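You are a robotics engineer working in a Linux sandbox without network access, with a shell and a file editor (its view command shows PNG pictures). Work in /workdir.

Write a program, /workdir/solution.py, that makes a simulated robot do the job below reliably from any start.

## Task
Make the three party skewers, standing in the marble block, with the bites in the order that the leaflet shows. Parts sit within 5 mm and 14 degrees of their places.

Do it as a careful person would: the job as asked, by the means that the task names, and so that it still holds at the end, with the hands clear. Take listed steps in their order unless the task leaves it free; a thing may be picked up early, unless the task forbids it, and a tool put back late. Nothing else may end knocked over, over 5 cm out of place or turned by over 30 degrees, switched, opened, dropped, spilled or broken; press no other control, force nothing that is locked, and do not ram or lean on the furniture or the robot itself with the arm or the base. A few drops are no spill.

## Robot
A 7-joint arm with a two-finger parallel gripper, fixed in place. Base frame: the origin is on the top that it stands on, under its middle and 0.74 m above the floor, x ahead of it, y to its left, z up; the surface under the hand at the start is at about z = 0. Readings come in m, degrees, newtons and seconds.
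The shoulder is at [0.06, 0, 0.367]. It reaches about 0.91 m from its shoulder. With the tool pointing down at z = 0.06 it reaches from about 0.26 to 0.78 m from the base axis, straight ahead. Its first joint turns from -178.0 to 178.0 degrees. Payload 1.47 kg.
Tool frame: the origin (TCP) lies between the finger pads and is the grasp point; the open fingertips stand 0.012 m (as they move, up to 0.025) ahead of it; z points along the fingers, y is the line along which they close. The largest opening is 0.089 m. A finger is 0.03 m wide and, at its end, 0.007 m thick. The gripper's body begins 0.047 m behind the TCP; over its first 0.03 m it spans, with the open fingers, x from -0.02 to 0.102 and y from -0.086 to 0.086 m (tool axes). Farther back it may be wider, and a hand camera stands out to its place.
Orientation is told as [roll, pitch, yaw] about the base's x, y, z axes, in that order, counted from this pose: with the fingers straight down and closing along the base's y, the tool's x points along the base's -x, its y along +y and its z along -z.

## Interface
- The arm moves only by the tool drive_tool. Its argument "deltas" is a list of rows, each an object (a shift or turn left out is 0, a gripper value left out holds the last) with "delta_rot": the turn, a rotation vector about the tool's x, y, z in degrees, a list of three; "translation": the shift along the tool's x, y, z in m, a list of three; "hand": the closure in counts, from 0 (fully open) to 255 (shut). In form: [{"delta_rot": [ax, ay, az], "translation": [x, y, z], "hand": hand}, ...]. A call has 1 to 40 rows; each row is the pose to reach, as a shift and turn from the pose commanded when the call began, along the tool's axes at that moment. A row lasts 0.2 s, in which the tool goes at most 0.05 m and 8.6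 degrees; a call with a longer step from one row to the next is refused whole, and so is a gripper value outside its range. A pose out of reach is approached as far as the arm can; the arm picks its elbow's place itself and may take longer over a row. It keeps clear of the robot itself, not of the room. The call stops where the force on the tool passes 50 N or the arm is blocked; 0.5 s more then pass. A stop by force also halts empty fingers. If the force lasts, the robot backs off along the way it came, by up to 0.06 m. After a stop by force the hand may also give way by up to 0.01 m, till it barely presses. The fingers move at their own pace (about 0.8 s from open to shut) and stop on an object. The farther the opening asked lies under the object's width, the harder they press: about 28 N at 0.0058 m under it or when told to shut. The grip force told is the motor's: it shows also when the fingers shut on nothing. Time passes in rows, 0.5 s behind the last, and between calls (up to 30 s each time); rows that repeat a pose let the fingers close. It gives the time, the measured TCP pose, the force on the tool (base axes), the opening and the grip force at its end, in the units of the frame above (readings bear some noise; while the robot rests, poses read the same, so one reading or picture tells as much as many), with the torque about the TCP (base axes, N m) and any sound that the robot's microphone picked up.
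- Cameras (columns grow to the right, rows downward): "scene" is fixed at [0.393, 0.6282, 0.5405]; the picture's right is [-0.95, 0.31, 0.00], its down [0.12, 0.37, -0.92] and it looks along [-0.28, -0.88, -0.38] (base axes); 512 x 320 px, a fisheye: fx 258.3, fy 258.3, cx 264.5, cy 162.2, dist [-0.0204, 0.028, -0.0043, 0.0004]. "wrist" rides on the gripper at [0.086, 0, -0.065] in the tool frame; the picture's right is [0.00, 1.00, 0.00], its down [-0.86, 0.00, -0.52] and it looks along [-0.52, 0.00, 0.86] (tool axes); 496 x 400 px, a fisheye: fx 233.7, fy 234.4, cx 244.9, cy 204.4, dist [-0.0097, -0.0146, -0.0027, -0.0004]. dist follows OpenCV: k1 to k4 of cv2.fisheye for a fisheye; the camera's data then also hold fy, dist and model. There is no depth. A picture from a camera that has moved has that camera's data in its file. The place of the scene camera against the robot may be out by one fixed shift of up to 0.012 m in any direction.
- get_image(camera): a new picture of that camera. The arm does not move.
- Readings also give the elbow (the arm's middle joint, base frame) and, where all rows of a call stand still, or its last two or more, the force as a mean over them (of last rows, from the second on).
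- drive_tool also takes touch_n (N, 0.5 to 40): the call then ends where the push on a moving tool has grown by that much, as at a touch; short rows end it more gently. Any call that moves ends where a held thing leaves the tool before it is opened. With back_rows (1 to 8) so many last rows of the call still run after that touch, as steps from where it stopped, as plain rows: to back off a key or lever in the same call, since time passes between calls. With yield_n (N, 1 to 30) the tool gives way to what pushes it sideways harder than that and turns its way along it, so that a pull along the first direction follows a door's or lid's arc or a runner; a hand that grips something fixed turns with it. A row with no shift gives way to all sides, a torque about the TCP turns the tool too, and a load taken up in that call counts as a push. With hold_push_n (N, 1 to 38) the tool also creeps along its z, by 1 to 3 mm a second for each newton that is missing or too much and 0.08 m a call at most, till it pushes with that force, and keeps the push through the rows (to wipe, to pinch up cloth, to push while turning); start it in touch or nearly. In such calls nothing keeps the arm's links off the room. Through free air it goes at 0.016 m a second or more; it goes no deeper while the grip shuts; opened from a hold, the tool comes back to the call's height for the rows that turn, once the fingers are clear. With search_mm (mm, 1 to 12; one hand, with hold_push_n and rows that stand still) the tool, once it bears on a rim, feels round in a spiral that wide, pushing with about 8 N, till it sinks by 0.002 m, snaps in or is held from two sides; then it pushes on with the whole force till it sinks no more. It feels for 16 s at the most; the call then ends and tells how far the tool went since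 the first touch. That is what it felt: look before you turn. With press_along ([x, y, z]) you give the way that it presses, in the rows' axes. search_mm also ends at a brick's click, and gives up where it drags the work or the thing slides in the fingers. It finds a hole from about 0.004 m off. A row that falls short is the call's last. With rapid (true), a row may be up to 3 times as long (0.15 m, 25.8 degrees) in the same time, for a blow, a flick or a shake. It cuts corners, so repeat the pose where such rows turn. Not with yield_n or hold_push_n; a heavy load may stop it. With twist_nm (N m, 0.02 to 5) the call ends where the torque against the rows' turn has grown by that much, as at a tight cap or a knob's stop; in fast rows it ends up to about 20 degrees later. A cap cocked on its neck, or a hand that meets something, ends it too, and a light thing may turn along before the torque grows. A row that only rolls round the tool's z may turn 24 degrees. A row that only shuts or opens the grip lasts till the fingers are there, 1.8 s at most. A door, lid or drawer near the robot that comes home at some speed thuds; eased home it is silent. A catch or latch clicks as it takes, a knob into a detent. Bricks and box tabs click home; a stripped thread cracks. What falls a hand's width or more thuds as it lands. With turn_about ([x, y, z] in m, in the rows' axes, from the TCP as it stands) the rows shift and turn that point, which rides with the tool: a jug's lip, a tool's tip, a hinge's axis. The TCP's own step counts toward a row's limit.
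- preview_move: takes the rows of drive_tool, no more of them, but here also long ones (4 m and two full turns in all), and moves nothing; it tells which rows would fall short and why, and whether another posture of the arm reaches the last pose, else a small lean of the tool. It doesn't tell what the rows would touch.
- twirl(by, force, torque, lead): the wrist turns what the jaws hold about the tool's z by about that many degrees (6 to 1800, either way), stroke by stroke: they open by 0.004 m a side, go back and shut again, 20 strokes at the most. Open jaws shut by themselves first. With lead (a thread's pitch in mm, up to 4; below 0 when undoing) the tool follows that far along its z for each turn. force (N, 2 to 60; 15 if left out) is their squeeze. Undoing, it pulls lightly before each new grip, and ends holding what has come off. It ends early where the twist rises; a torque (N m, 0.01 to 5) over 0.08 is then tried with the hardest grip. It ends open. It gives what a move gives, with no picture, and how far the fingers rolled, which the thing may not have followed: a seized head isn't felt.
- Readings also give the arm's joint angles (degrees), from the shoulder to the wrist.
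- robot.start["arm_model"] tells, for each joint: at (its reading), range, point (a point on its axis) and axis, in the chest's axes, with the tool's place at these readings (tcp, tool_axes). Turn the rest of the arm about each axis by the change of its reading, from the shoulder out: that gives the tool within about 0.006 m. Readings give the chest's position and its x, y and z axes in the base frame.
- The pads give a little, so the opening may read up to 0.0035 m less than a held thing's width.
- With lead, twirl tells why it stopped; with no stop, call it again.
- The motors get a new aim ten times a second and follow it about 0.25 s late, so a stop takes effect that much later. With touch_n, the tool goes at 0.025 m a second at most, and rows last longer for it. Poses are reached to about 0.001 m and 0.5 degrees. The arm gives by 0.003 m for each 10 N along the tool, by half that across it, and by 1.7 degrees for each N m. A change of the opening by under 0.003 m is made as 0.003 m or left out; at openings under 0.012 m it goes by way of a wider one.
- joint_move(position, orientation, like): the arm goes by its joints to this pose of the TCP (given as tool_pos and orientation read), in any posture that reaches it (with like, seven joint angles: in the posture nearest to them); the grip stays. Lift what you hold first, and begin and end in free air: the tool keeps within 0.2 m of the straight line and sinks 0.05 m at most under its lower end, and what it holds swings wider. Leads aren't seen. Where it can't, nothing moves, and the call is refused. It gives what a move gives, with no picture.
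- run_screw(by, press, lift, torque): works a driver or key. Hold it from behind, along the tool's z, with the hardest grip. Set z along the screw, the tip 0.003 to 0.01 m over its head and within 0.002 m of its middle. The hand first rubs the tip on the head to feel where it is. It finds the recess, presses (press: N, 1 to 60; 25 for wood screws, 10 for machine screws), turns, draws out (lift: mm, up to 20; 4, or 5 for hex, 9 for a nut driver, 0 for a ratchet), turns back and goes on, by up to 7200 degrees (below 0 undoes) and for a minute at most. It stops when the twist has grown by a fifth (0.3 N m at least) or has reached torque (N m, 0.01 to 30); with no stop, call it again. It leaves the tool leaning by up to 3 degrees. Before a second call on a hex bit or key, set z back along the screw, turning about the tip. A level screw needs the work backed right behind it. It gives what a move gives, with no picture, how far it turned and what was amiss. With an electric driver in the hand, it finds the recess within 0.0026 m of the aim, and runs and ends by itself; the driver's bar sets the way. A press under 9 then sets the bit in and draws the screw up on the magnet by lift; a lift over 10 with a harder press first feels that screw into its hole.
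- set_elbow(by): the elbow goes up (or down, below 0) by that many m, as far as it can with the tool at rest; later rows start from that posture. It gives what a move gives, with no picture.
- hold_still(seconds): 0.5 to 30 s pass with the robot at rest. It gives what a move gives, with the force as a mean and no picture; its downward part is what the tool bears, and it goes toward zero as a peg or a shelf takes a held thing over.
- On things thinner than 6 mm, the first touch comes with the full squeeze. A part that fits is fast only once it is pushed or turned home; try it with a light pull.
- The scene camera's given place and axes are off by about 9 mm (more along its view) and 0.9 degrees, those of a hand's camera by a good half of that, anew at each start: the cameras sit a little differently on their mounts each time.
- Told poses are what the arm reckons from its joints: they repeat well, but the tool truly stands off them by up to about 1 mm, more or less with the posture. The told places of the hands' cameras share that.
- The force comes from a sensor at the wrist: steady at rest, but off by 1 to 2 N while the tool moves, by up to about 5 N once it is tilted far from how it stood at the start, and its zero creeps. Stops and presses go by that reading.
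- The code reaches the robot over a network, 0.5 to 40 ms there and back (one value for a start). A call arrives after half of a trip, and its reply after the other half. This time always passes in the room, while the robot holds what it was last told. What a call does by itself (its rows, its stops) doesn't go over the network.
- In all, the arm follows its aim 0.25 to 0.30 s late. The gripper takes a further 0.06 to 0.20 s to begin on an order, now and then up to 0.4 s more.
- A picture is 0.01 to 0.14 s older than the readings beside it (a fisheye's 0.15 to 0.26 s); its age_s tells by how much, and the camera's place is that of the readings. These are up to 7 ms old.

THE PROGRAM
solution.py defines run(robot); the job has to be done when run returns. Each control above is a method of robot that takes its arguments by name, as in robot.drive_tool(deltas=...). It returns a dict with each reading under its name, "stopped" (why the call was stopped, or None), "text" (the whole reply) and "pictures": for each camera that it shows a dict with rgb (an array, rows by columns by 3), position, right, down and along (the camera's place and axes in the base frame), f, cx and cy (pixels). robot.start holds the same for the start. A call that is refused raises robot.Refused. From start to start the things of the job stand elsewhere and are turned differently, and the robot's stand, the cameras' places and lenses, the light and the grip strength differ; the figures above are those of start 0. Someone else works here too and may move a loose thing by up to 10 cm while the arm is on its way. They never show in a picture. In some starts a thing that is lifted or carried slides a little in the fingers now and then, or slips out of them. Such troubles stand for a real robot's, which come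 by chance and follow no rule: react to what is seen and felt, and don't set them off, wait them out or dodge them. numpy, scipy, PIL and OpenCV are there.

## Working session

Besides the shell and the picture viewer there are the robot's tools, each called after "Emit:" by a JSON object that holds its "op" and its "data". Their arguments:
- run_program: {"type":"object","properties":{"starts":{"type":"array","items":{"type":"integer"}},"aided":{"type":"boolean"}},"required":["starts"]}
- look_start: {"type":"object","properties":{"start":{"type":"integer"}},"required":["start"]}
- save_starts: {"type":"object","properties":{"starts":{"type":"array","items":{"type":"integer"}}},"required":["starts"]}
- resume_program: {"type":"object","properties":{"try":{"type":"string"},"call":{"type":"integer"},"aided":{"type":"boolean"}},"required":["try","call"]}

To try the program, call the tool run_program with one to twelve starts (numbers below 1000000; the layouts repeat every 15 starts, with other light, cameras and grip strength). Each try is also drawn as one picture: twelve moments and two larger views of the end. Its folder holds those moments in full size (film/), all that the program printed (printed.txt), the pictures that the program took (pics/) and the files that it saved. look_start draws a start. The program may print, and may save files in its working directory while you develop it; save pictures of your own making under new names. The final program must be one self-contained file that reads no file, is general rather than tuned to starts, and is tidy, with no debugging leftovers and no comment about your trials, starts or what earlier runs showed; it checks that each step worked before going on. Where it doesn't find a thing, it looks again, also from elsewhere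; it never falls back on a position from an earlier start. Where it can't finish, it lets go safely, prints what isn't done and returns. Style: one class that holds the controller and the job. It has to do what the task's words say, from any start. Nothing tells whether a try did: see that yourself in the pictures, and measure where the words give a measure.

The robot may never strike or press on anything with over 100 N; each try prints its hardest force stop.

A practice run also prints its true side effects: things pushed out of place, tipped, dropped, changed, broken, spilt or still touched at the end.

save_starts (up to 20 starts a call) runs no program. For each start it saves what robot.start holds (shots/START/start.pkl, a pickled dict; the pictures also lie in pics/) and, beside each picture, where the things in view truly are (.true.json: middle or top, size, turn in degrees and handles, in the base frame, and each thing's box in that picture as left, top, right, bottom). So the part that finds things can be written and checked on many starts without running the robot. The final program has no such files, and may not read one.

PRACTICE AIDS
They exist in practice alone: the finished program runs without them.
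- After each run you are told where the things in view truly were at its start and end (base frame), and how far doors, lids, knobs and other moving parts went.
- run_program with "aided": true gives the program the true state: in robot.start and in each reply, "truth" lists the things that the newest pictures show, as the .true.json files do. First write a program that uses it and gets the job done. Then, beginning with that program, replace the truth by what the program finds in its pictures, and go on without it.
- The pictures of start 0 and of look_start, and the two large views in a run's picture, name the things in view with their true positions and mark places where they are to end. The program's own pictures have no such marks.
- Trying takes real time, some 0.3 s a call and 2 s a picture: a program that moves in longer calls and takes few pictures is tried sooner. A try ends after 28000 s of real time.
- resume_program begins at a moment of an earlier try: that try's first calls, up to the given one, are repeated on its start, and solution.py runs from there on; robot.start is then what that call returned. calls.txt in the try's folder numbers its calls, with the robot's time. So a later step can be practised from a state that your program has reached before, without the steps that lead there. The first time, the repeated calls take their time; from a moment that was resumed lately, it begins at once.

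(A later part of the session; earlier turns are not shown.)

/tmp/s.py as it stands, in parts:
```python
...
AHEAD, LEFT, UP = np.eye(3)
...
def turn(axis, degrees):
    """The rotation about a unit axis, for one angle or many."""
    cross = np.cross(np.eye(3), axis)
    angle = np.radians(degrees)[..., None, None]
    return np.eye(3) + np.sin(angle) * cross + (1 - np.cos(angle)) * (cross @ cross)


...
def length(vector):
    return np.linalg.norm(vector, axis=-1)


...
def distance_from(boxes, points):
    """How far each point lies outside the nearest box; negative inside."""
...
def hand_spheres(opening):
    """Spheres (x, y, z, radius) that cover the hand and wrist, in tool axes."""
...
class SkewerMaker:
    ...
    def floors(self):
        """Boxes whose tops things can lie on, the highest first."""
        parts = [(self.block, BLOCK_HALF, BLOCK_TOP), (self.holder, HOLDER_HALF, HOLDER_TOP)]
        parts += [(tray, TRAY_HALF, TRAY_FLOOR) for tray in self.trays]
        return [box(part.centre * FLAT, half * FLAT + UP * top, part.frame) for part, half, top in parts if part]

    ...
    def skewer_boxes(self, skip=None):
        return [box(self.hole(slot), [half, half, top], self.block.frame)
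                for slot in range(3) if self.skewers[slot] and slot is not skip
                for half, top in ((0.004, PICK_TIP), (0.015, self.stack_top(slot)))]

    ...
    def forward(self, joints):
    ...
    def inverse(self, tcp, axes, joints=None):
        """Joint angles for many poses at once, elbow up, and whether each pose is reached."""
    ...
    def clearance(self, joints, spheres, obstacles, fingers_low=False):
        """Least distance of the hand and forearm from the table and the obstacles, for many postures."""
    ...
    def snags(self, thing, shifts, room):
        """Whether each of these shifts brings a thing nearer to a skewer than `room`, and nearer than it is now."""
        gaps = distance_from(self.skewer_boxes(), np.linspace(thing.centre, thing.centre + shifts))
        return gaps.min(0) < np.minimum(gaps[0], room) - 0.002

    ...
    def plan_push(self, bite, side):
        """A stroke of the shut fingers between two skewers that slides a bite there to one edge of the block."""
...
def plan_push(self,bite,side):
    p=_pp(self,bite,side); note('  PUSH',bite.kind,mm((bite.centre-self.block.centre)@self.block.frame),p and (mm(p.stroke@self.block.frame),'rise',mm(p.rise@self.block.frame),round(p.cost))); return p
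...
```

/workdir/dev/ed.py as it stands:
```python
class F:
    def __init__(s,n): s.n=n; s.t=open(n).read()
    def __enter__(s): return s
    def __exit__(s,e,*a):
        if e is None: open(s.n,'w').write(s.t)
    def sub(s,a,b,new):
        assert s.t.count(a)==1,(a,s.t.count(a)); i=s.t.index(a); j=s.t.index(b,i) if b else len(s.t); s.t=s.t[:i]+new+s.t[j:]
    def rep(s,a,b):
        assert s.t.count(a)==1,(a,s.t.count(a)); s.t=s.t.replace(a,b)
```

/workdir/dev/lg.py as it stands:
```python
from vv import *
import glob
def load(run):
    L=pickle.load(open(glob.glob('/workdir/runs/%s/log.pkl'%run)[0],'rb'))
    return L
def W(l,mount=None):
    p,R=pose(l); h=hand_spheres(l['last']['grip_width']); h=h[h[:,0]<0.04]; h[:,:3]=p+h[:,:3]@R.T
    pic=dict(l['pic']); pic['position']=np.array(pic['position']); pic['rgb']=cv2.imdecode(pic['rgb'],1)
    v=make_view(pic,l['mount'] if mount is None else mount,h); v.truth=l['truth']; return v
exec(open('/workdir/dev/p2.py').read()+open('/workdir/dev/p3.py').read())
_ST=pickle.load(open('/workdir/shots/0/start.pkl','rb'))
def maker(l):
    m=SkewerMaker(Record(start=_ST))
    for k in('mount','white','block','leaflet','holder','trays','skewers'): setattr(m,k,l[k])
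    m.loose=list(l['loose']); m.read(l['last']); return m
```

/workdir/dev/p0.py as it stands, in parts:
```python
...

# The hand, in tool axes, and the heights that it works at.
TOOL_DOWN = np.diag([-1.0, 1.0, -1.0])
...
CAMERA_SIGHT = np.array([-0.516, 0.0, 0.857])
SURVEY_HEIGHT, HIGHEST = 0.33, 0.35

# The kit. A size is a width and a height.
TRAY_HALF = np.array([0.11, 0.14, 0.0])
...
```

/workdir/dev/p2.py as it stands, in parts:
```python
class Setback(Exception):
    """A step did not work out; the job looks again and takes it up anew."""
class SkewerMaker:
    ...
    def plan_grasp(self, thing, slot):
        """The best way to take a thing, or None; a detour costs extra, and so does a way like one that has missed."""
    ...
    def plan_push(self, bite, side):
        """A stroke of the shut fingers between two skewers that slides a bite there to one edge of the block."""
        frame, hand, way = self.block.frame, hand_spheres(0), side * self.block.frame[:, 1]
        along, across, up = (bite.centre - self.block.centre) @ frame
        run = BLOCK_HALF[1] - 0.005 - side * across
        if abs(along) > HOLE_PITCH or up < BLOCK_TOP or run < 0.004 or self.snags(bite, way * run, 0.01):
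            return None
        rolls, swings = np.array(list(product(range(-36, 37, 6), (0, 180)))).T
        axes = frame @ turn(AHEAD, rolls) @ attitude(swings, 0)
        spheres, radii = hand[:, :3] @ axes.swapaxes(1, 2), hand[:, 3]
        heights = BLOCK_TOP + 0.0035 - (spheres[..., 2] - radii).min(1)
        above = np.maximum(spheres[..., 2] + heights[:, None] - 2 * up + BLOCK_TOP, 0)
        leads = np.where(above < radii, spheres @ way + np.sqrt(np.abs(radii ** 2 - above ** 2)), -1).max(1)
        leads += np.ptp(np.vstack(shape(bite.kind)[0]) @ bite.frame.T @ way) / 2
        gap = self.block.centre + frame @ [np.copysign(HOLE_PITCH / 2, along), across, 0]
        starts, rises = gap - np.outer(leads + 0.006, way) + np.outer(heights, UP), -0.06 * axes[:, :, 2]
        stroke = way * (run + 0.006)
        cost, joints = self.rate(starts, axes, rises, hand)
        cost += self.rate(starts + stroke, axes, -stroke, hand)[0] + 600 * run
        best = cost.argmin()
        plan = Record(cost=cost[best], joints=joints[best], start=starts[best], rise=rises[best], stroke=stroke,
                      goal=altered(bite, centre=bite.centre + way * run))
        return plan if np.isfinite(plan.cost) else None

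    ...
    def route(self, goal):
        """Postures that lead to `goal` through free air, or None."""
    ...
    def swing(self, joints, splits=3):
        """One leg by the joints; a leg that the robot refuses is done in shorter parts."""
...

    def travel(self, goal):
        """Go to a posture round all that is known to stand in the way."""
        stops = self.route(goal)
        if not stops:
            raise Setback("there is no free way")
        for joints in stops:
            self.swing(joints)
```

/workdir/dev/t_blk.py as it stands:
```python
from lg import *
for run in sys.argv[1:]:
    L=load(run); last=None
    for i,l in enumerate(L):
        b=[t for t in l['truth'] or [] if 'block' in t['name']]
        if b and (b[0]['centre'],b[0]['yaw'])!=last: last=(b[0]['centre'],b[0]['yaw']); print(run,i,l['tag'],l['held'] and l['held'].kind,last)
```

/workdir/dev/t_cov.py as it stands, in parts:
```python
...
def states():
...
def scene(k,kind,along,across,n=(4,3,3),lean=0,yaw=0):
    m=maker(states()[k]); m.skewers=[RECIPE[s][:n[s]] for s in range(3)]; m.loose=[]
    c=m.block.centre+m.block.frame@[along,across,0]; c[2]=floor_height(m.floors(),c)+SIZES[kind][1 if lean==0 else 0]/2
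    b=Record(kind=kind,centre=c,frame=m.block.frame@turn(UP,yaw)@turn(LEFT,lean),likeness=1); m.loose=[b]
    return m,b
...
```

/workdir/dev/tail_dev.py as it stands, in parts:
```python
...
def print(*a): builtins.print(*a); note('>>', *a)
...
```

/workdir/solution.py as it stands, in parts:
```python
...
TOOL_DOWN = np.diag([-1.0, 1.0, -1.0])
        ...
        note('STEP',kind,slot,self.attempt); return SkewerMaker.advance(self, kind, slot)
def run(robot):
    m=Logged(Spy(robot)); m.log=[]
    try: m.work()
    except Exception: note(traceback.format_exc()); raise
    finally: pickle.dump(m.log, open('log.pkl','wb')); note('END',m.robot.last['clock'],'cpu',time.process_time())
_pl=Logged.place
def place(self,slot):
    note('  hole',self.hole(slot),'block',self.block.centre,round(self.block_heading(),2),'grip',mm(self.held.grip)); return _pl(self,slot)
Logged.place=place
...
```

```bash
cd /workdir/dev; cat > t_q4.py <<'E'
from lg import *
L=load('050_start37'); m=maker(L[171]); J0=np.array(L[171]['last']['joint angles']); J1=np.array(L[172]['last']['joint angles'])
path=np.linspace(J0,J1,21); tcp,ax,pts,_=m.forward(path); d=tcp[-1]-tcp[0]; d/=length(d)
obs=m.skewer_boxes()+m.floors()[:1]; g=m.clearance(path,hand_spheres(m.opening),obs,True)
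for p,a,gg in zip(tcp,ax,g): print(np.round(p,3),'off line %.3f'%length(np.cross(p-tcp[0],d)),'z',np.round(a[:,2],2),'gap %.3f'%gg)
print(L[172]['last']['text'][:1500]); print(m.opening)
for i in (171,172,175): print([(t['name'][:7],t['centre'],t['yaw'],t['tilt']) for t in L[i]['truth'] if t['centre'][2]>0.03])
E
python t_q4.py; grep -l "block" ../runs/0[34]*/out.txt >/dev/null; for r in $(ls -d ../runs/04[0-9]_start* | xargs -n1 basename); do [ -f ../runs/$r/log.pkl ] && python t_blk.py $r | tail -n +2; done
```

```text
[ 0.38 -0.55  0.12] off line 0.000 z [ 0.36 -0.21 -0.91] gap 0.144
[ 0.43 -0.49  0.13] off line 0.074 z [ 0.38 -0.14 -0.92] gap 0.155
[ 0.48 -0.43  0.14] off line 0.142 z [ 0.38 -0.07 -0.92] gap 0.165
[ 0.52 -0.36  0.15] off line 0.201 z [ 0.37  0.   -0.93] gap 0.175
[ 0.55 -0.29  0.16] off line 0.252 z [ 0.34  0.07 -0.94] gap 0.136
[ 0.57 -0.22  0.17] off line 0.293 z [ 0.31  0.12 -0.94] gap 0.087
[ 0.57 -0.15  0.17] off line 0.325 z [ 0.26  0.17 -0.95] gap 0.057
[ 0.57 -0.08  0.18] off line 0.346 z [ 0.21  0.21 -0.95] gap 0.062
[ 0.56 -0.02  0.19] off line 0.358 z [ 0.16  0.24 -0.96] gap 0.094
[0.54 0.04 0.2 ] off line 0.359 z [ 0.1   0.26 -0.96] gap 0.114
[0.51 0.1  0.2 ] off line 0.352 z [ 0.04  0.26 -0.96] gap 0.128
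[0.47 0.15 0.21] off line 0.337 z [-0.03  0.26 -0.97] gap 0.143
[0.43 0.19 0.21] off line 0.314 z [-0.09  0.24 -0.97] gap 0.165
[0.39 0.22 0.21] off line 0.285 z [-0.14  0.22 -0.97] gap 0.189
[0.34 0.25 0.22] off line 0.250 z [-0.19  0.18 -0.97] gap 0.214
[0.3  0.27 0.22] off line 0.211 z [-0.23  0.14 -0.96] gap 0.239
[0.25 0.28 0.22] off line 0.170 z [-0.27  0.08 -0.96] gap 0.254
[0.2  0.28 0.22] off line 0.127 z [-0.29  0.02 -0.96] gap 0.254
[0.16 0.28 0.23] off line 0.083 z [-0.3  -0.04 -0.95] gap 0.255
[0.11 0.27 0.23] off line 0.041 z [-0.31 -0.1  -0.95] gap 0.254
[0.08 0.25 0.22] off line 0.000 z [-0.3  -0.17 -0.94] gap 0.253
clock: 1072.4
tool_pos: [0.0766, 0.2478, 0.2242]
orientation: [0.0, 20.0, 29.8]
ft_force: [-0.9, -0.3, 0.3]
mean force: [-0.8, -0.24, 0.25]
wrist_torque: [0.0, -0.09, -0.04]
grip_width: 0.0683
gripper_force: 0.1
joint angles: [73.5, -24.1, 1.1, 157.4, 16.3, 62.1, -145.0]
elbow: [0.039, -0.0679, 0.656]
chest position: [-0.0002, -0.0, 0.3672]
chest axes: [[1.0, 0.0, 0.0], [0.0, 1.0, 0.0], [0.0, 0.0, 1.0]]
0.0683
[('party p', [0.472, -0.102, 0.078], -97.0, 0), ('cucumbe', [0.422, -0.054, 0.092], -92.0, 180), ('mozzare', [0.371, -0.004, 0.075], -133.0, 0), ('party p', [0.422, -0.053, 0.078], -101.0, 0), ('salami ', [0.422, -0.052, 0.056], 6.0, 0), ('cheddar', [0.421, -0.053, 0.074], -41.0, 0), ('cucumbe', [0.371, -0.005, 0.056], 47.0, 0), ('pierced', [0.371, -0.004, 0.098], -126.0, 0), ('party p', [0.371, -0.005, 0.078], -101.0, 0), ('cheddar', [0.472, -0.101, 0.058], 75.0, 0), ('salami ', [0.473, -0.101, 0.076], -102.0, 180)]
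[('party p', [0.471, -0.08, 0.078], -105.0, 0), ('cucumbe', [0.425, -0.027, 0.092], -8.0, 180), ('mozzare', [0.378, 0.024, 0.075], -163.0, 0), ('party p', [0.424, -0.028, 0.078], -106.0, 0), ('salami ', [0.425, -0.028, 0.056], -128.0, 0), ('cheddar', [0.425, -0.028, 0.074], 168.0, 0), ('cucumbe', [0.378, 0.024, 0.056], 35.0, 0), ('pierced', [0.378, 0.025, 0.098], 159.0, 0), ('party p', [0.377, 0.024, 0.078], -111.0, 0), ('cheddar', [0.471, -0.08, 0.058], 55.0, 0), ('salami ', [0.472, -0.08, 0.076], -139.0, 180)]
[('party p', [0.471, -0.08, 0.078], -105.0, 0), ('cucumbe', [0.425, -0.027, 0.092], -8.0, 180), ('mozzare', [0.378, 0.024, 0.075], -163.0, 0), ('party p', [0.424, -0.028, 0.078], -106.0, 0), ('salami ', [0.425, -0.028, 0.056], -128.0, 0), ('cheddar', [0.425, -0.028, 0.074], 168.0, 0), ('cucumbe', [0.378, 0.024, 0.056], 35.0, 0), ('pierced', [0.378, 0.025, 0.098], 159.0, 0), ('party p', [0.377, 0.024, 0.078], -111.0, 0), ('cheddar', [0.471, -0.08, 0.058], 55.0, 0), ('salami ', [0.472, -0.08, 0.076], -139.0, 180)]
042_start215 3 calibrate None ([0.533, -0.005, 0.016], -43.0)
045_start4 65 hover cheddar ([0.464, -0.089, 0.016], -73.0)
046_start27 46 push_clear None ([0.28, -0.334, 0.016], -102.0)
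046_start8 47 push_clear None ([0.283, 0.146, 0.016], -113.0)
049_start33 23 place pick ([0.44, 0.076, 0.016], -141.0)
```

```bash
cd /workdir/dev; cat > t_q5.py <<'E'
from lg import *
L=load('050_start37'); m=maker(L[171]); J0=np.array(L[171]['last']['joint angles']); J1=np.array(L[172]['last']['joint angles'])
def poses(n):
    out=[]
    for j in np.linspace(J0,J1,n+1)[1:]:
        (t,),(a,),_,_=m.forward(j[None]); out.append(dict(position=t.tolist(),orientation=Rotation.from_matrix(a@TOOL_DOWN).as_euler('xyz',degrees=True).tolist(),like=j.tolist()))
    return out
for n in (1,4):
    open('x_leg%d.py'%n,'w').write('''P=%r
def run(robot):
    t=robot.hold_still(seconds=0.5)['clock']
    for p in P:
        r=robot.joint_move(**p); print(r['clock']-t, r['text'][:300].replace('\\n',' | ')); t=r['clock']
    print([(x['name'],x['centre'],x['yaw']) for x in robot.get_image(camera='scene')['truth'] if 'block' in x['name']])
'''%poses(n))
E
python t_q5.py; cp x_leg1.py ../solution.py
```

```text
(no output)
```

Emit:
{"op": "resume_program", "data": {"try": "050_start37", "call": 718, "aided": true}}

```text
start 37: the program ran to its end; ended at 1071 s after 3 calls; force stops 0; side effects: bite mozzarella0 on the floor; picture: runs/051_start37/film.png
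truly, at the start (base frame, m): marble block middle [0.422, -0.053, 0.016], turned -43.0 degrees; party pick middle [0.295, 0.265, 0.074], turned -43.0 degrees; cucumber chunk middle [0.222, 0.1, 0.012], turned -43.0 degrees; mozzarella pearl middle [0.609, -0.247, 0.015], turned -45.0 degrees; pierced tomato middle [0.655, -0.293, 0.016], turned -45.0 degrees; queen olive middle [0.562, -0.2, 0.015], turned -45.0 degrees; party pick middle [0.338, 0.224, 0.074], turned -43.0 degrees; salami chunk middle [0.27, 0.055, 0.012], turned -43.0 degrees; cheddar cube middle [0.174, 0.146, 0.014], turned -43.0 degrees; cucumber chunk middle [0.328, 0.117, 0.012], turned -43.0 degrees; pierced tomato middle [0.626, -0.136, 0.016], turned -45.0 degrees; party pick middle [0.382, 0.183, 0.074], turned -43.0 degrees; cheddar cube middle [0.28, 0.162, 0.014], turned -43.0 degrees; salami chunk middle [0.232, 0.207, 0.012], turned -43.0 degrees; mozzarella pearl middle [0.719, -0.23, 0.015], turned -45.0 degrees; queen olive middle [0.672, -0.183, 0.015], turned -45.0 degrees
truly, at the end (base frame, m): marble block middle [0.422, -0.053, 0.016], turned -43.0 degrees; party pick middle [0.472, -0.102, 0.078], turned -98.0 degrees; cucumber chunk middle [0.422, -0.054, 0.092], turned -103.0 degrees; mozzarella pearl middle [0.372, -0.007, 0.075], turned -105.0 degrees; pierced tomato middle [0.655, -0.293, 0.016], turned -45.0 degrees; queen olive middle [0.562, -0.2, 0.015], turned -45.0 degrees; party pick middle [0.422, -0.053, 0.078], turned -100.0 degrees; salami chunk middle [0.421, -0.054, 0.056], turned 0.0 degrees; cheddar cube middle [0.422, -0.054, 0.074], turned -52.0 degrees; cucumber chunk middle [0.371, -0.006, 0.056], turned 59.0 degrees; pierced tomato middle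 [0.372, -0.007, 0.098], turned -79.0 degrees; party pick middle [0.371, -0.006, 0.078], turned -105.0 degrees; cheddar cube middle [0.471, -0.102, 0.058], turned 74.0 degrees; salami chunk middle [0.471, -0.103, 0.076], turned -103.0 degrees; queen olive middle [0.672, -0.183, 0.015], turned -45.0 degrees; green napkin middle [-0.118, 0.371, 0.02], its own corners [[-0.159, 0.279, 0.001], [-0.197, 0.393, 0.001], [-0.16, 0.381, 0.029], [0.023, 0.363, 0.001]], 25% lying open
3.5 clock: 1070.7 | tool_pos: [0.0773, 0.2475, 0.2245] | orientation: [0.1, 19.8, 29.9] | ft_force: [-0.9, -0.3, 0.4] | wrist_torque: [0.0, -0.11, -0.04] | grip_width: 0.0683 | gripper_force: 0.0 | joint angles: [73.1, -24.3, 1.5, 157.5, 16.3, 62.1, -145.2] | elbow: [0.037, -0.0689, 0.6559] | chest position: [-0.0002, -0
[('marble block', [0.422, -0.053, 0.016], -43.0)]
```

```bash
cd /workdir/dev; cp x_leg4.py ../solution.py
```

```text
(no output)
```

Emit:
{"op": "resume_program", "data": {"try": "050_start37", "call": 718, "aided": true}}

```text
start 37: the program ran to its end; ended at 1074 s after 6 calls; force stops 0; side effects: bite mozzarella0 on the floor; picture: runs/052_start37/film.png
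truly, at the start (base frame, m): marble block middle [0.422, -0.053, 0.016], turned -43.0 degrees; party pick middle [0.295, 0.265, 0.074], turned -43.0 degrees; cucumber chunk middle [0.222, 0.1, 0.012], turned -43.0 degrees; mozzarella pearl middle [0.609, -0.247, 0.015], turned -45.0 degrees; pierced tomato middle [0.655, -0.293, 0.016], turned -45.0 degrees; queen olive middle [0.562, -0.2, 0.015], turned -45.0 degrees; party pick middle [0.338, 0.224, 0.074], turned -43.0 degrees; salami chunk middle [0.27, 0.055, 0.012], turned -43.0 degrees; cheddar cube middle [0.174, 0.146, 0.014], turned -43.0 degrees; cucumber chunk middle [0.328, 0.117, 0.012], turned -43.0 degrees; pierced tomato middle [0.626, -0.136, 0.016], turned -45.0 degrees; party pick middle [0.382, 0.183, 0.074], turned -43.0 degrees; cheddar cube middle [0.28, 0.162, 0.014], turned -43.0 degrees; salami chunk middle [0.232, 0.207, 0.012], turned -43.0 degrees; mozzarella pearl middle [0.719, -0.23, 0.015], turned -45.0 degrees; queen olive middle [0.672, -0.183, 0.015], turned -45.0 degrees
truly, at the end (base frame, m): marble block middle [0.422, -0.053, 0.016], turned -43.0 degrees; party pick middle [0.472, -0.102, 0.078], turned -97.0 degrees; cucumber chunk middle [0.422, -0.054, 0.092], turned -92.0 degrees; mozzarella pearl middle [0.371, -0.004, 0.075], turned -133.0 degrees; pierced tomato middle [0.655, -0.293, 0.016], turned -45.0 degrees; queen olive middle [0.562, -0.2, 0.015], turned -45.0 degrees; party pick middle [0.422, -0.053, 0.078], turned -101.0 degrees; salami chunk middle [0.422, -0.052, 0.056], turned 6.0 degrees; cheddar cube middle [0.421, -0.053, 0.074], turned -41.0 degrees; cucumber chunk middle [0.371, -0.005, 0.056], turned 47.0 degrees; pierced tomato middle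 [0.371, -0.004, 0.098], turned -126.0 degrees; party pick middle [0.371, -0.005, 0.078], turned -101.0 degrees; cheddar cube middle [0.472, -0.101, 0.058], turned 75.0 degrees; salami chunk middle [0.473, -0.101, 0.076], turned -102.0 degrees; queen olive middle [0.672, -0.183, 0.015], turned -45.0 degrees; green napkin middle [-0.118, 0.371, 0.02], its own corners [[-0.159, 0.279, 0.001], [-0.197, 0.393, 0.001], [-0.16, 0.381, 0.029], [0.023, 0.363, 0.001]], 25% lying open
2.2000000000000455 clock: 1069.4 | tool_pos: [0.5668, -0.2237, 0.167] | orientation: [3.6, 19.1, -147.4] | ft_force: [-1.0, 0.1, 2.0] | wrist_torque: [-0.03, -0.05, -0.04] | grip_width: 0.0683 | gripper_force: 0.1 | joint angles: [-33.8, 22.7, 7.5, 120.2, 26.6, 26.8, -82.0] | elbow: [0.1978, -0.084, 0.617] | chest position: [-0.0002, -
1.3999999999998636 clock: 1070.8 | tool_pos: [0.5078, 0.0977, 0.2014] | orientation: [2.6, 15.1, -87.3] | ft_force: [-0.7, 0.3, 1.2] | wrist_torque: [-0.07, -0.09, -0.04] | grip_width: 0.0683 | gripper_force: 0.0 | joint angles: [2.0, 6.9, 5.5, 132.8, 23.0, 38.7, -102.8] | elbow: [0.147, 0.008, 0.652] | chest position: [-0.0002, -0.0, 
1.400000000000091 clock: 1072.2 | tool_pos: [0.2939, 0.2654, 0.2206] | orientation: [0.5, 15.5, -28.6] | ft_force: [-0.6, -0.2, 0.4] | wrist_torque: [-0.01, -0.08, -0.04] | grip_width: 0.0683 | gripper_force: 0.1 | joint angles: [37.4, -8.9, 3.6, 145.4, 20.0, 50.3, -124.1] | elbow: [0.0629, 0.0058, 0.6649] | chest position: [-0.0002, 
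2.2999999999999545 clock: 1074.5 | tool_pos: [0.0777, 0.2491, 0.224] | orientation: [-0.1, 19.9, 29.8] | ft_force: [-0.7, -0.3, 0.4] | wrist_torque: [0.0, -0.08, -0.05] | grip_width: 0.0683 | gripper_force: 0.1 | joint angles: [73.0, -23.8, 1.5, 157.1, 16.3, 62.1, -145.1] | elbow: [0.0381, -0.067, 0.656] | chest position: [-0.0002, -0.
[('marble block', [0.422, -0.053, 0.016], -43.0)]
```

View /workdir/runs/051_start37/film.png

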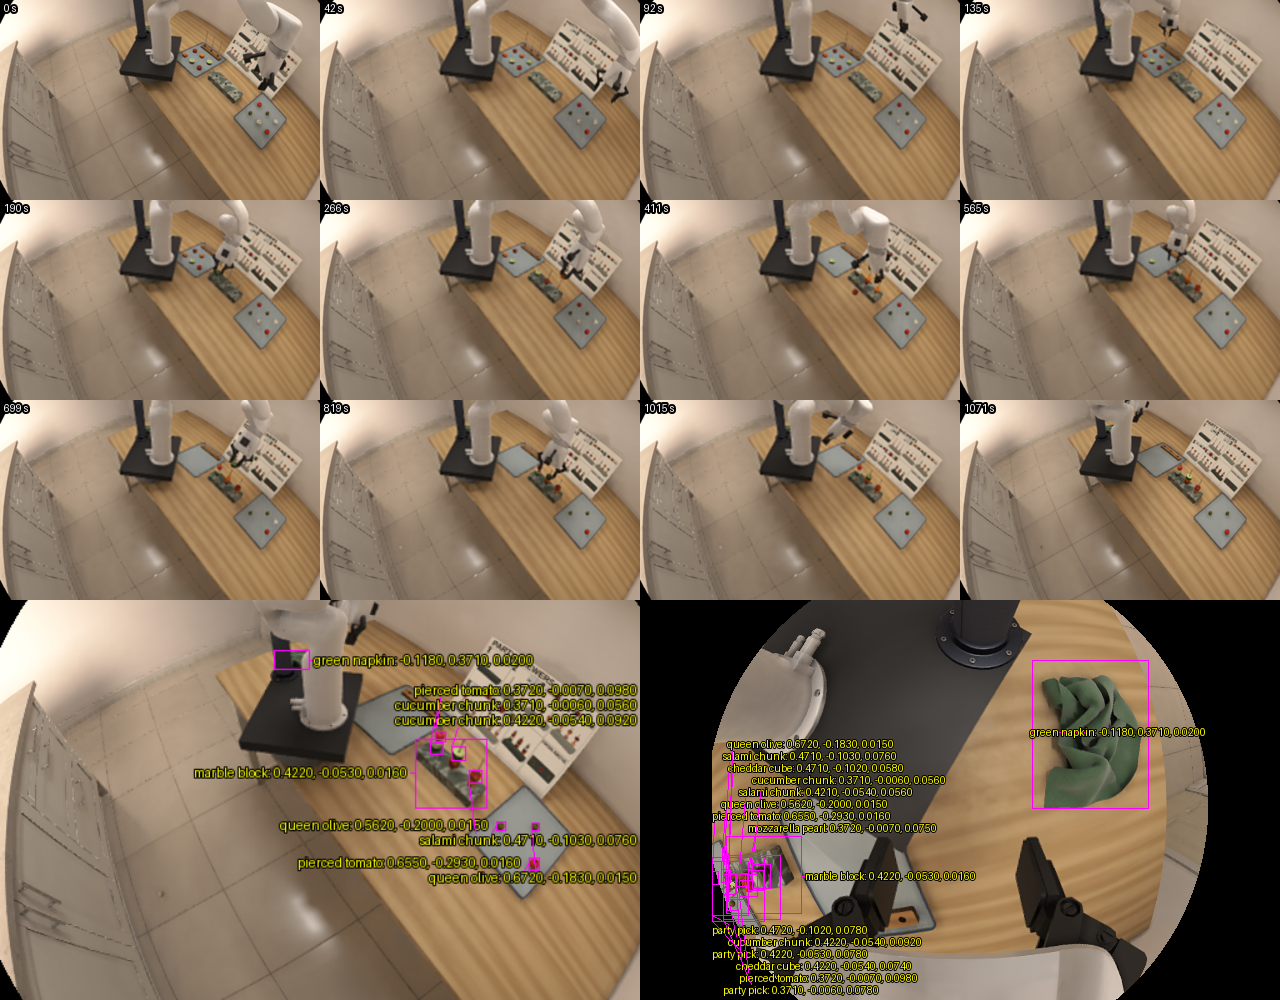

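```bash
cd /workdir/dev; cp final_044.py ../solution.py; cat > e6.py <<'E'
from ed import *
with F('p2.py') as f:
    f.sub('''    def travel(self, goal):''',None,'''    def travel(self, goal):
        """Go to a posture round all that is known to stand in the way, in legs so straight that none is cut short."""
        stops = self.route(goal)
        if not stops:
            raise Setback("there is no free way")
        for stop in stops:
            path = self.forward(np.linspace(self.joints, stop))[0]
            bow = length((path - np.linspace(path[0], path[-1])) / GREATEST_BOW).max()
            for joints in np.linspace(self.joints, stop, int(np.sqrt(bow)) + 2)[1:]:
                self.swing(joints)
''')
with F('p0.py') as f:
    f.rep('''# The hand, in tool axes, and the heights that it works at.''','''# The hand, in tool axes, the heights that it works at, and how far one leg of its way may stray from a straight line.''')
    f.rep('''SURVEY_HEIGHT, HIGHEST = 0.33, 0.35
''','''SURVEY_HEIGHT, HIGHEST = 0.33, 0.35
GREATEST_BOW = np.array([0.14, 0.14, 0.04])
''')
E
python e6.py; grep -n "ONBLOCK\|PUSH\|plan olive\|PUT" ../runs/050_start35/out.txt | cut -c1-200; a=$(grep -n "ONBLOCK olive" ../runs/050_start35/out.txt | head -1| cut -d: -f1); sed -n "$((a-14)),$((a+6))p" ../runs/050_start35/out.txt | cut -c1-200; cat t_cov.py
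```

```text
121:  PUT drop salami 1 [-9.2 -2.4  0. ]
139:  ONBLOCK salami [-34. -20.  40.]
141:  PUSH salami [-34. -20.  40.] (array([-0. , 58.5,  0. ]), 'rise', array([  0., -30.,  52.]), 43)
142:  PUSH salami [-34. -20.  40.] (array([  0. , -18.5,   0. ]), 'rise', array([-0., 30., 52.]), 18)
188:  ONBLOCK salami [-34.3 -31.9  40. ]
268:  PUT drop salami 2 [15.4  1.2  0. ]
372:  plan olive [ 0.6954 -0.2222  0.0145] (30, 'lean 30', array([-7. ,  0. , 19.6]), 1.1)
382:  PUT drop olive 0 [5.5 1.4 0. ]
431:  plan olive [ 0.6186 -0.3603  0.0128] (-23, 'lean 60', array([-7. ,  0. , 24.8]), 12.7)
458:  PUT drop tomato 1 [20.6  6.8  0. ]
505:  ONBLOCK olive [-25.   -8.5  41.1]
506:  plan olive [ 0.4459 -0.0584  0.0411] None
507:  PUSH olive [-25.   -8.5  41.1] None
508:  PUSH olive [-25.   -8.5  41.1] None
724:  ONBLOCK olive [-25.5  -8.7  41. ]
725:  plan olive [ 0.4456 -0.0583  0.041 ] None
726:  PUSH olive [-25.5  -8.7  41. ] None
727:  PUSH olive [-25.5  -8.7  41. ] None
863:  ONBLOCK olive [-25.9  -8.6  41.4]
864:  plan olive [ 0.4455 -0.058   0.0414] None
865:  PUSH olive [-25.9  -8.6  41.4] None
866:  PUSH olive [-25.9  -8.6  41.4] None
917:  ONBLOCK olive [-24.6  -9.6  40.7]
918:  plan olive [ 0.4457 -0.0595  0.0407] None
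919:  PUSH olive [-24.6  -9.6  40.7] None
920:  PUSH olive [-24.6  -9.6  40.7] None
  look 186 sightings call 795 t 1187.1 J [ -5.   5.   4. 129. -21.  58. 132.]
    doubt olive [ 0.4454 -0.059   0.0425] like 0.31 sup 0.50 lean 0 err [-0.6 -0.   0.5] 81
  look 187 inspect_bite call 798 t 1192.1 J [  5.   7.  -1. 129. -24.  60. 139.]
  look 188 inspect_bite call 803 t 1202.5 J [ -3.   5.  -1. 153. -43.  18. -84.]
  look 189 inspect_bite call 808 t 1209.4 J [-33.  10.   1. 138.  34.  45.  46.]
  look 190 inspect_bite call 813 t 1213.8 J [-20.  30.   0. 105.  11.  68.  19.]
  look 191 inspect_bite call 817 t 1218.1 J [  6.  26.   1. 113. -17.  63. -27.]
   inspected 5 olive [ 0.4458 -0.058   0.0417] like 0.28 sup 0.33 lean 101 err [-0.2  1.  -0.3] 81 shade 0.57
  look 192 inspect_bite call 821 t 1223.8 J [ -44.   19.    2.  140.   63.   57. -155.]
  look 193 inspect_bite call 828 t 1233.6 J [ -4.   4.  -1. 154. -43.  17. -86.]
  look 194 inspect_bite call 833 t 1240.2 J [-30.  11.  -2. 137.  34.  46.  44.]
  look 195 inspect_bite call 838 t 1244.7 J [-19.  31.   0. 104.  10.  68.  17.]
  look 196 inspect_bite call 842 t 1249.1 J [  8.  25.  -1. 115. -18.  62. -28.]
   inspected 5 olive [ 0.4459 -0.0584  0.0411] like 0.41 sup 0.34 lean 88 err [-0.1  0.6 -0.9] 81 shade 0.31
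  ONBLOCK olive [-25.   -8.5  41.1]
  plan olive [ 0.4459 -0.0584  0.0411] None
  PUSH olive [-25.   -8.5  41.1] None
  PUSH olive [-25.   -8.5  41.1] None
>> Setback: the olive cannot be reached
STEP olive 2 1
  look 197 sightings call 847 t 1257.2 J [-11.  -8.  -5. 146.  30.  40. -99.]
from lg import *
import os
def states():
    if os.path.exists('/workdir/data/states.p'): return pickle.load(open('/workdir/data/states.p','rb'))
    S={}
    for f in sorted(glob.glob('/workdir/runs/0[2-4]*/log.pkl'))[::-1]:
        run=f.split('/')[-2]; k=int(run.split('start')[1])%15
        if k in S: continue
        L=load(run); l=[l for l in L if l['holder'] is not None and hasattr(l['leaflet'],'frame')]
        if l:
            l=dict(l[0]); l['pic']=None; l['loose']=[]; S[k]=l
    pickle.dump(S,open('/workdir/data/states.p','wb')); return S
RECIPE=[['pick','cucumber','mozzarella','tomato','olive'],['pick','salami','cheddar','cucumber','tomato'],['pick','cheddar','salami','mozzarella','olive']]
def scene(k,kind,along,across,n=(4,3,3),lean=0,yaw=0):
    m=maker(states()[k]); m.skewers=[RECIPE[s][:n[s]] for s in range(3)]; m.loose=[]
    c=m.block.centre+m.block.frame@[along,across,0]; c[2]=floor_height(m.floors(),c)+SIZES[kind][1 if lean==0 else 0]/2
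    b=Record(kind=kind,centre=c,frame=m.block.frame@turn(UP,yaw)@turn(LEFT,lean),likeness=1); m.loose=[b]
    return m,b
if __name__=='__main__':
    S=states(); print(sorted(S))
    for k in eval(sys.argv[1]):
        t0=time.time(); m=maker(S[k]); print('layout',k,mm if 0 else m.block.centre,round(m.block_heading()),'to leaflet',((m.leaflet.centre-m.block.centre)@m.block.frame*1000).round())
        for across in (75,56,34,26,18,9,0,-9,-18,-26,-34,-56,-75):
            row=[]
            for along in (-96,-85,-70,-55,-44,-35,-26,-15,0):
                m,b=scene(k,sys.argv[2],along/1000,across/1000)
                if min(np.hypot(along-h,across) for h in(-70,0,70))<23: row.append('   .'); continue
                p=m.plan_grasp(b,1); row.append('%4.0f'%p.cost if p else '   X')
            print('%4d'%across,''.join(row),flush=True)
        print(time.time()-t0)
```

```bash
cd /workdir/dev; sed -n 368,500p ../runs/050_start35/out.txt | grep -v "fit conf\|look " | cut -c1-170; cat > t_q6.py <<'E'
from lg import *
L=load('050_start35'); l=L[196]; m=maker(l); print(m.skewers)
b=Record(kind='olive',centre=np.array([0.4459,-0.0584,0.0411]),frame=turn(LEFT,88),likeness=0.4); m.loose=[t for t in m.loose if t.kind!='olive']
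r0=m.rate
def rate(*a,**k):
    c,j=r0(*a,**k); print(np.round(c)); return c,j
m.rate=rate
for s in (1,-1): print(m.snags(b,s*m.block.frame[:,1]*0.04,0.01), m.plan_push(b,s))
E
python t_q6.py
```

```text
   inspected 5 olive [ 0.6185 -0.3602  0.0135] like 0.56 sup 0.70 lean 80 err [-0.5 -0.2 -0.5] 99 shade 1.70
   inspected 1 olive [ 0.6954 -0.2222  0.0145] like 0.75 sup 0.77 lean 0 err [-1.6 -0.2 -0.5] 0 shade 0.97
  plan olive [ 0.6954 -0.2222  0.0145] (30, 'lean 30', array([-7. ,  0. , 19.6]), 1.1)
   grip 0.0169 0.0195 7.4
  hole [ 0.4187 -0.0213  0.    ] block [ 0.4698 -0.0693  0.    ] -43.21 grip [-7.9 -0.  19.5]
  PUT drop olive 0 [5.5 1.4 0. ]
   !! 570 859.0  [0.1, 30.0, 46.9] [0.02, -0.04, 0.01] ['heard: thud'] [0.4252, -0.0222, 0.2031] [0.2, 0.2, 0.9] 0.0276 0.1
>> Setback: the olive is not in the fingers
STEP olive 0 1
    fit sees_in_place olive 1 sup 0.22 shift [ 3.7 -3.7 -0.6] err [-23.6  34.   76.9] 81
    fit sees_in_place olive 1 sup 0.15 shift [-1.9 -0.1  0.1] err [-29.2  37.6  77.6] 81
    fit sees_in_place olive 1 sup 0.14 shift [ 0.2  1.1 -0. ] err [-27.1  38.8  77.5] 81
    fit sees_in_place olive 1 sup 0.12 shift [1.  0.5 0. ] err [-26.4  38.2  77.5] 81
>> Setback: the olive is not on its seat
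STEP olive 0 2
    doubt olive [ 0.4441 -0.059   0.0425] like 0.25 sup 0.40 lean 0 err [-1.9  0.   0.5] 81
   inspected None olive [ 0.4441 -0.059   0.0425] like 0.25 sup 0.40 lean 0 err [-1.9  0.   0.5] 81
    doubt tomato [0.3459 0.1608 0.0295] like 0.22 sup 0.41 lean 0 err [-74.1 182.8 -68.5] 0
    doubt cheddar [0.4213 0.1447 0.0295] like 0.28 sup 0.41 lean 90 err [-48.7 214.7 -44.5] 0
    doubt cheddar [0.3246 0.2288 0.0295] like 0.27 sup 0.42 lean 90 err [-145.4  298.8  -44.5] 0
    doubt cheddar [0.3727 0.1877 0.028 ] like 0.26 sup 0.34 lean 0 err [-97.3 257.7 -46. ] 0
   inspected 5 olive [ 0.6186 -0.3603  0.0128] like 0.58 sup 0.71 lean 83 err [-0.4 -0.3 -1.2] 99 shade 1.53
  plan olive [ 0.6186 -0.3603  0.0128] (-23, 'lean 60', array([-7. ,  0. , 24.8]), 12.7)
   grip 0.0169 0.0183 4.9
  hole [ 0.4187 -0.0213  0.    ] block [ 0.4698 -0.0693  0.    ] -43.21 grip [-7.5 -0.  24.5]
   feel olive depth 38.7 probes 1
    fit sees_in_place olive 1 sup 0.62 shift [-0.5  0.  -1.2] err [-1.9 -1.3 -1.7] 180
STEP tomato 1 0
   inspected 1 tomato [ 0.6842 -0.3328  0.0155] like 0.80 sup 0.82 lean 0 err [-0.8  0.2 -0.5] 0 shade 0.97
  plan tomato [ 0.6842 -0.3328  0.0155] (30, 'lean 30', array([-7. ,  0. , 18.4]), 3.1)
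   grip 0.0229 0.0261 9.1
  hole [ 0.4698 -0.0693  0.    ] block [ 0.4698 -0.0693  0.    ] -43.21 grip [-7.   0.  19.3]
  PUT drop tomato 1 [20.6  6.8  0. ]
   !! 740 1118.9  [-0.1, 30.1, 46.8] [-0.07, -0.02, 0.05] ['heard: thud'] [0.4923, -0.0758, 0.2038] [0.1, 0.6, 0.4] 0.0339 0.1
>> Setback: the tomato is not in the fingers
STEP tomato 1 1
    fit sees_in_place tomato 1 sup 0.24 shift [-3.3 -3.7 -3.4] err [ 46.5 -51.   10.1] 0
    fit sees_in_place tomato 1 sup 0.13 shift [ 2.8 -0.9 -1. ] err [ 52.6 -48.3  12.5] 0
    fit sees_in_place tomato 1 sup 0.19 shift [-3.7  2.6 -3.6] err [ 46.1 -44.8   9.9] 0
    fit sees_in_place tomato 1 sup 0.16 shift [-0.3  3.5 -1.5] err [ 49.6 -43.9  12. ] 0
>> Setback: the tomato is not on its seat
STEP tomato 1 2
    new tomato [ 0.7065 -0.0778  0.0115] like 0.61 sup 0.70 lean 0 err [-1.5  2.2 -0.5] 0
   inspected 1 tomato [ 0.7062 -0.0805  0.0115] like 0.69 sup 0.73 lean 0 err [-1.8 -0.5 -0.5] 0 shade 0.96
  plan tomato [ 0.7062 -0.0805  0.0115] (30, 'lean 30', array([-7. ,  0. , 18.4]), 9.7)
   grip 0.0229 0.0249 5.9
  hole [ 0.4698 -0.0693  0.    ] block [ 0.4698 -0.0693  0.    ] -43.21 grip [-6.9  0.  18.9]
   feel tomato depth 47.8 probes 1
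    fit sees_in_place tomato 1 sup 0.64 shift [ 1.6  0.7 -1.4] err [ 0.5  1.3 -1.9] 0
STEP olive 2 0
    doubt olive [ 0.4454 -0.059   0.0425] like 0.31 sup 0.50 lean 0 err [-0.6 -0.   0.5] 81
   inspected 5 olive [ 0.4458 -0.058   0.0417] like 0.28 sup 0.33 lean 101 err [-0.2  1.  -0.3] 81 shade 0.57
[['pick', 'cucumber', 'mozzarella', 'tomato', 'olive'], ['pick', 'salami', 'cheddar', 'cucumber', 'tomato'], ['pick', 'cheddar', 'salami', 'mozzarella']]
[inf inf inf inf inf inf inf inf inf inf inf inf inf inf inf inf inf inf inf inf  6. inf  6. inf  6. inf]
[inf inf inf inf inf inf inf inf inf inf inf inf inf inf inf inf inf inf inf inf inf inf inf inf inf inf]
False None
[ 5.  5. inf inf inf inf inf inf inf inf inf inf inf inf inf inf inf inf inf inf inf inf inf inf inf inf]
[inf inf inf inf inf inf inf inf inf inf inf inf inf inf inf inf inf inf inf inf inf inf inf inf inf inf]
False None
```

```bash
cd /workdir/dev; cat > t_q6.py <<'E'
from lg import *
L=load('050_start35'); l=L[196]; m=maker(l); print(m.skewers)
b=Record(kind='olive',centre=np.array([0.4459,-0.0584,0.0411]),frame=turn(LEFT,88),likeness=0.4); m.loose=[t for t in m.loose if t.kind!='olive']
hand=hand_spheres(0); obs=m.skewer_boxes(); F=m.block.frame
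def rate(tcp,axes,rise,sp):
    rise=np.broadcast_to(rise,tcp.shape); _,ok=m.inverse(tcp,axes)
    for k in range(0,len(tcp),2):
        best=None
        for part in np.linspace(0,1,6):
            c=tcp[k]+rise[k]*part+hand[:,:3]@axes[k].T; g=distance_from(obs,c)-hand[:,3]; g2=distance_from(m.floors()[:1],c)-hand[:,3]
            if best is None or g.min()<best[0]: best=(g.min(),part,hand[g.argmin()]*1000,g2.min())
        print(k,'z',np.round(F.T@axes[k][:,2],2),'tcp',np.round((tcp[k]-m.block.centre)@F*1000),ok[k],ok[k+1],'gap %.1f part %.1f'%(best[0]*1000,best[1]),best[2].round(),'blk %.1f'%(best[3]*1000))
    print(); return np.zeros(len(tcp)),np.zeros((len(tcp),7))
m.rate=rate
m.plan_push(b,-1)
E
python t_q6.py
```

```text
[['pick', 'cucumber', 'mozzarella', 'tomato', 'olive'], ['pick', 'salami', 'cheddar', 'cucumber', 'tomato'], ['pick', 'cheddar', 'salami', 'mozzarella']]
0 z [-0.   -0.59 -0.81] tcp [-35.  29.  59.] True True gap 4.6 part 0.0 [-11.   4.  21.   4.] blk 3.5
2 z [-0.   -0.5  -0.87] tcp [-35.  27.  60.] True True gap -0.2 part 0.0 [-10.  40. -60.  13.] blk 3.5
4 z [-0.   -0.41 -0.91] tcp [-35.  25.  61.] True True gap -2.7 part 0.0 [-10.  40. -60.  13.] blk 3.5
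6 z [ 0.   -0.31 -0.95] tcp [-35.  23.  61.] True True gap -2.9 part 0.0 [-10.  40. -60.  13.] blk 3.5
8 z [ 0.   -0.21 -0.98] tcp [-35.  21.  61.] True True gap -2.9 part 0.0 [-10.  40. -60.  13.] blk 3.5
10 z [ 0.   -0.1  -0.99] tcp [-35.  19.  61.] True True gap -2.9 part 0.0 [-10.  40. -60.  13.] blk 3.5
12 z [ 0.  0. -1.] tcp [-35.  17.  61.] True True gap -8.4 part 0.0 [-46.  12. -92.  17.] blk 3.5
14 z [-0.    0.1  -0.99] tcp [-35.  16.  61.] True True gap -10.2 part 0.0 [ 89.   0. -81.  23.] blk 3.5
16 z [-0.    0.21 -0.98] tcp [-35.  15.  61.] True False gap -10.7 part 0.0 [ 89.   0. -81.  23.] blk 3.5
18 z [-0.    0.31 -0.95] tcp [-35.  14.  61.] True True gap -8.8 part 0.0 [-46. -12. -92.  17.] blk 3.5
20 z [ 0.    0.41 -0.91] tcp [-35.  12.  61.] True True gap -6.0 part 0.0 [  0.   0. -85.  29.] blk 3.5
22 z [ 0.    0.5  -0.87] tcp [-35.  20.  60.] True True gap -7.3 part 0.0 [  0.   0. -85.  29.] blk 3.5
24 z [ 0.    0.59 -0.81] tcp [-35.  22.  59.] True False gap -5.0 part 0.0 [  0.   0. -85.  29.] blk 3.5

0 z [-0.   -0.59 -0.81] tcp [-35.  -1.  59.] True True gap -2.9 part 0.0 [ 10.  24. -60.  13.] blk 3.5
2 z [-0.   -0.5  -0.87] tcp [-35.  -3.  60.] True True gap -2.9 part 0.2 [-10.  24. -60.  13.] blk 3.5
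4 z [-0.   -0.41 -0.91] tcp [-35.  -5.  61.] True True gap -2.9 part 0.0 [ 10.   8. -60.  13.] blk 3.5
6 z [ 0.   -0.31 -0.95] tcp [-35.  -7.  61.] True True gap -6.6 part 0.0 [-46.  12. -92.  17.] blk 3.5
8 z [ 0.   -0.21 -0.98] tcp [-35.  -9.  61.] True True gap -10.0 part 0.0 [ 89.   0. -81.  23.] blk 3.5
10 z [ 0.   -0.1  -0.99] tcp [-35. -11.  61.] True True gap -10.7 part 0.0 [ 89.   0. -81.  23.] blk 3.5
12 z [ 0.  0. -1.] tcp [-35. -13.  61.] True True gap -10.7 part 0.4 [ 89.   0. -81.  23.] blk 3.5
14 z [-0.    0.1  -0.99] tcp [-35. -14.  61.] True True gap -10.7 part 0.8 [ 89.   0. -81.  23.] blk 3.5
16 z [-0.    0.21 -0.98] tcp [-35. -15.  61.] True False gap -10.7 part 1.0 [ 89.   0. -81.  23.] blk 3.5
18 z [-0.    0.31 -0.95] tcp [-35. -16.  61.] True True gap -8.8 part 1.0 [-46. -12. -92.  17.] blk 3.5
20 z [ 0.    0.41 -0.91] tcp [-35. -18.  61.] True True gap -6.0 part 1.0 [  0.   0. -85.  29.] blk 3.5
22 z [ 0.    0.5  -0.87] tcp [-35. -10.  60.] True False gap -7.3 part 1.0 [  0.   0. -85.  29.] blk 3.5
24 z [ 0.    0.59 -0.81] tcp [-35.  -8.  59.] True False gap -5.0 part 1.0 [  0.   0. -85.  29.] blk 3.5
```

```bash
cd /workdir/dev; cat t_push.py; cat t_push2.py
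```

```text
from t_cov import *
S=states()
for k in eval(sys.argv[1]):
    t0=time.time(); m=maker(S[k]); rows=[]
    for across in (20,10,0,-10,-20):
        row=''
        for along in (-55,-44,-35,-26,-15,15,26,35,44,55):
            m,b=scene(k,sys.argv[2],along/1000,across/1000); m.loose=[]
            if min(np.hypot(along-h,across) for h in(-70,0,70))<23: row+='.'; continue
            row+='X+-B'[bool(m.plan_push(b,1))+2*bool(m.plan_push(b,-1))]
        rows.append(row)
    print('%2d'%k,' '.join(rows),flush=True)
from t_cov import *
S=states()
for k in range(15):
    m,b=scene(k,'cucumber',-0.035,0.0); row=[]
    for side in (1,-1):
        for lean in (30,38,45,52,60,68):
            h=m.block_heading()+90*side; ax=attitude(np.array([h]),lean); way=compass(h)
            out=''
            for fwd in (-0.03,0.012):
                tip=b.centre*FLAT+way*fwd+UP*(BLOCK_TOP+0.003+0.015*ax[0,2,0]); tcp=tip-FINGERTIP*ax[:,:,2]
                J,ok=m.inverse(tcp,ax); mar=np.minimum(J-m.joint_range[:,0],m.joint_range[:,1]-J).min()
                sp=hand_spheres(0)
                g1=m.clearance(J,sp,m.fixtures(),True)[0]; g2=m.clearance(J,sp,m.skewer_boxes(),True)[0]
                out+='R' if not ok[0] else 'M' if mar<6 or J[0,3]<25 else 'F' if g1<0.0005 else 'S' if g2<0.0005 else 'o'
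            row.append(out)
        row.append('|')
    print('%2d'%k,m.block.centre[:2],'%4d'%m.block_heading(),' '.join(row))
print(m.joint_range.T)
```

```bash
cd /workdir/dev; cat > t_push3.py <<'E'
from t_cov import *
S=states(); n=eval(sys.argv[2])
for k in range(15):
    rows=[]
    for across in (15,0,-15):
        row=''
        for along in (-44,-35,-26,26,35,44):
            m,b=scene(k,sys.argv[1],along/1000,across/1000,n); m.loose=[]
            P=[m.plan_push(b,s) for s in (1,-1)]
            if len(sys.argv)>3: P=[p and m.plan_grasp(p.goal,2) for p in P]
            row+='X+-B'[bool(P[0])+2*bool(P[1])]
        rows.append(row)
    print('%2d'%k,' '.join(rows),flush=True)
E
nproc; (python t_push3.py olive "(5,5,4)" > /tmp/a1 &  python t_push3.py cucumber "(4,3,3)" > /tmp/a2; wait); sed -i 's/product(range(-36, 37, 6), (0, 180))/product(range(-54, 55, 6), (0, 180))/' p2.py;  (python t_push3.py olive "(5,5,4)" > /tmp/b1 &  python t_push3.py cucumber "(4,3,3)" > /tmp/b2; wait); paste /tmp/a1 /tmp/b1 /tmp/a2 /tmp/b2
```

```text
2
 0 XXXXXX XXXXXX XXXXXX	 0 ++++++ ++++++ ++++++	 0 BBBBBB BBBBBB BBBBBB	 0 BBBBBB BBBBBB BBBBBB
 1 XXXXXX XXXXXX XXXXXX	 1 XXXXXX XXXXXX XXXXXX	 1 ---BBB ------ ------	 1 ---BBB ------ ------
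 2 XXXXXX XXXXXX XXXXXX	 2 ++++++ BBB+++ BBBBBB	 2 BBBBBB BBBBBB BBBBBB	 2 BBBBBB BBBBBB BBBBBB
 3 XXXXXX XXXXXX XXXXXX	 3 ++++++ ++++++ ++++++	 3 BBBBBB BBBBBB BBBBBB	 3 BBBBBB BBBBBB BBBBBB
 4 XXXXXX XXXXXX XXXXXX	 4 ++++++ +++BBB +++BBB	 4 BBBBBB BBBBBB BBBBBB	 4 BBBBBB BBBBBB BBBBBB
 5 XXXXXX XXXXXX XXXXXX	 5 ++++++ ++++++ ++++++	 5 BBBBBB BBBBBB BBBBBB	 5 BBBBBB BBBBBB BBBBBB
 6 XXXXXX XXXXXX XXXXXX	 6 ++++++ ++++++ ++++++	 6 BBBBBB BBBBBB BBBBBB	 6 BBBBBB BBBBBB BBBBBB
 7 XXXXXX XXXXXX XXXXXX	 7 ++++++ ++++++ ++++++	 7 BBBBBB BBBBBB BBBBBB	 7 BBBBBB BBBBBB BBBBBB
 8 XXXXXX XXXXXX XXXXXX	 8 +++XXX +++XXX XXXXXX	 8 BBBBBB BBB--- BBB---	 8 BBBBBB BBB--- BBB---
 9 XXXXXX XXXXXX XXXXXX	 9 ++++++ +++BBB +++BBB	 9 BBBBBB BBBBBB BBBBBB	 9 BBBBBB BBBBBB BBBBBB
10 XXXXXX XXXXXX XXXXXX	10 ++++++ ++++++ ++++++	10 BBBBBB BBBBBB BBBBBB	10 BBBBBB BBBBBB BBBBBB
11 XXXXXX XXXXXX XXXXXX	11 ++++++ ++++++ ++++++	11 BBBBBB BBBBBB BBBBBB	11 BBBBBB BBBBBB BBBBBB
12 XXXXXX XXXXXX XXXXXX	12 ++++++ ++++++ ++++++	12 BBBBBB BBBBBB BBBBBB	12 BBBBBB BBBBBB BBBBBB
13 XXXXXX XXXXXX XXXXXX	13 ++++++ ++++++ ++++++	13 BBBBBB BBBBBB BBBBBB	13 BBBBBB BBBBBB BBBBBB
14 XXXXXX XXXXXX XXXXXX	14 ++++++ ++++++ ++++++	14 BBBBBB BBBBBB BBBBBB	14 BBBBBB BBBBBB BBBBBB
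```

```bash
cd /workdir/dev; sed -i 's/for across in (15,0,-15)/for across in (0,)/; s/for along in (-44,-35,-26,26,35,44)/for along in (-40,-28,28,40)/' t_push3.py; time (python t_push3.py olive "(5,5,4)" g > /tmp/b1 &  python t_push3.py tomato "(5,4,4)" g > /tmp/b2; wait; python t_push3.py tomato "(4,4,4)" g > /tmp/b3 &  python t_push3.py mozzarella "(4,4,3)" g > /tmp/b4; wait); paste /tmp/b1 /tmp/b2 /tmp/b3 /tmp/b4
```

```text
 0 ++++	 0 ++BB	 0 BBBB	 0 BBBB
 1 XXXX	 1 XX-X	 1 XX-X	 1 XX-X
 2 BB++	 2 BBBB	 2 BBBB	 2 BBBB
 3 ++++	 3 ++BB	 3 BBBB	 3 BBBB
 4 ++BB	 4 ++BB	 4 BBBB	 4 BBBB
 5 ++++	 5 ++BB	 5 BBBB	 5 BBBB
 6 ++++	 6 ++BB	 6 BBBB	 6 BBBB
 7 ++++	 7 ++BB	 7 BBBB	 7 BBBB
 8 ++XX	 8 XX--	 8 BB--	 8 BB--
 9 ++BB	 9 ++BB	 9 BBBB	 9 BBBB
10 ++++	10 ++BB	10 BBBB	10 BBBB
11 ++++	11 ++BB	11 BBBB	11 BBBB
12 ++++	12 ++BB	12 BBBB	12 BBBB
13 ++++	13 ++BB	13 BBBB	13 BBBB
14 ++++	14 ++BB	14 BBBB	14 BBBB
real	6m17.200s
user	11m18.792s
sys	0m0.183s
```

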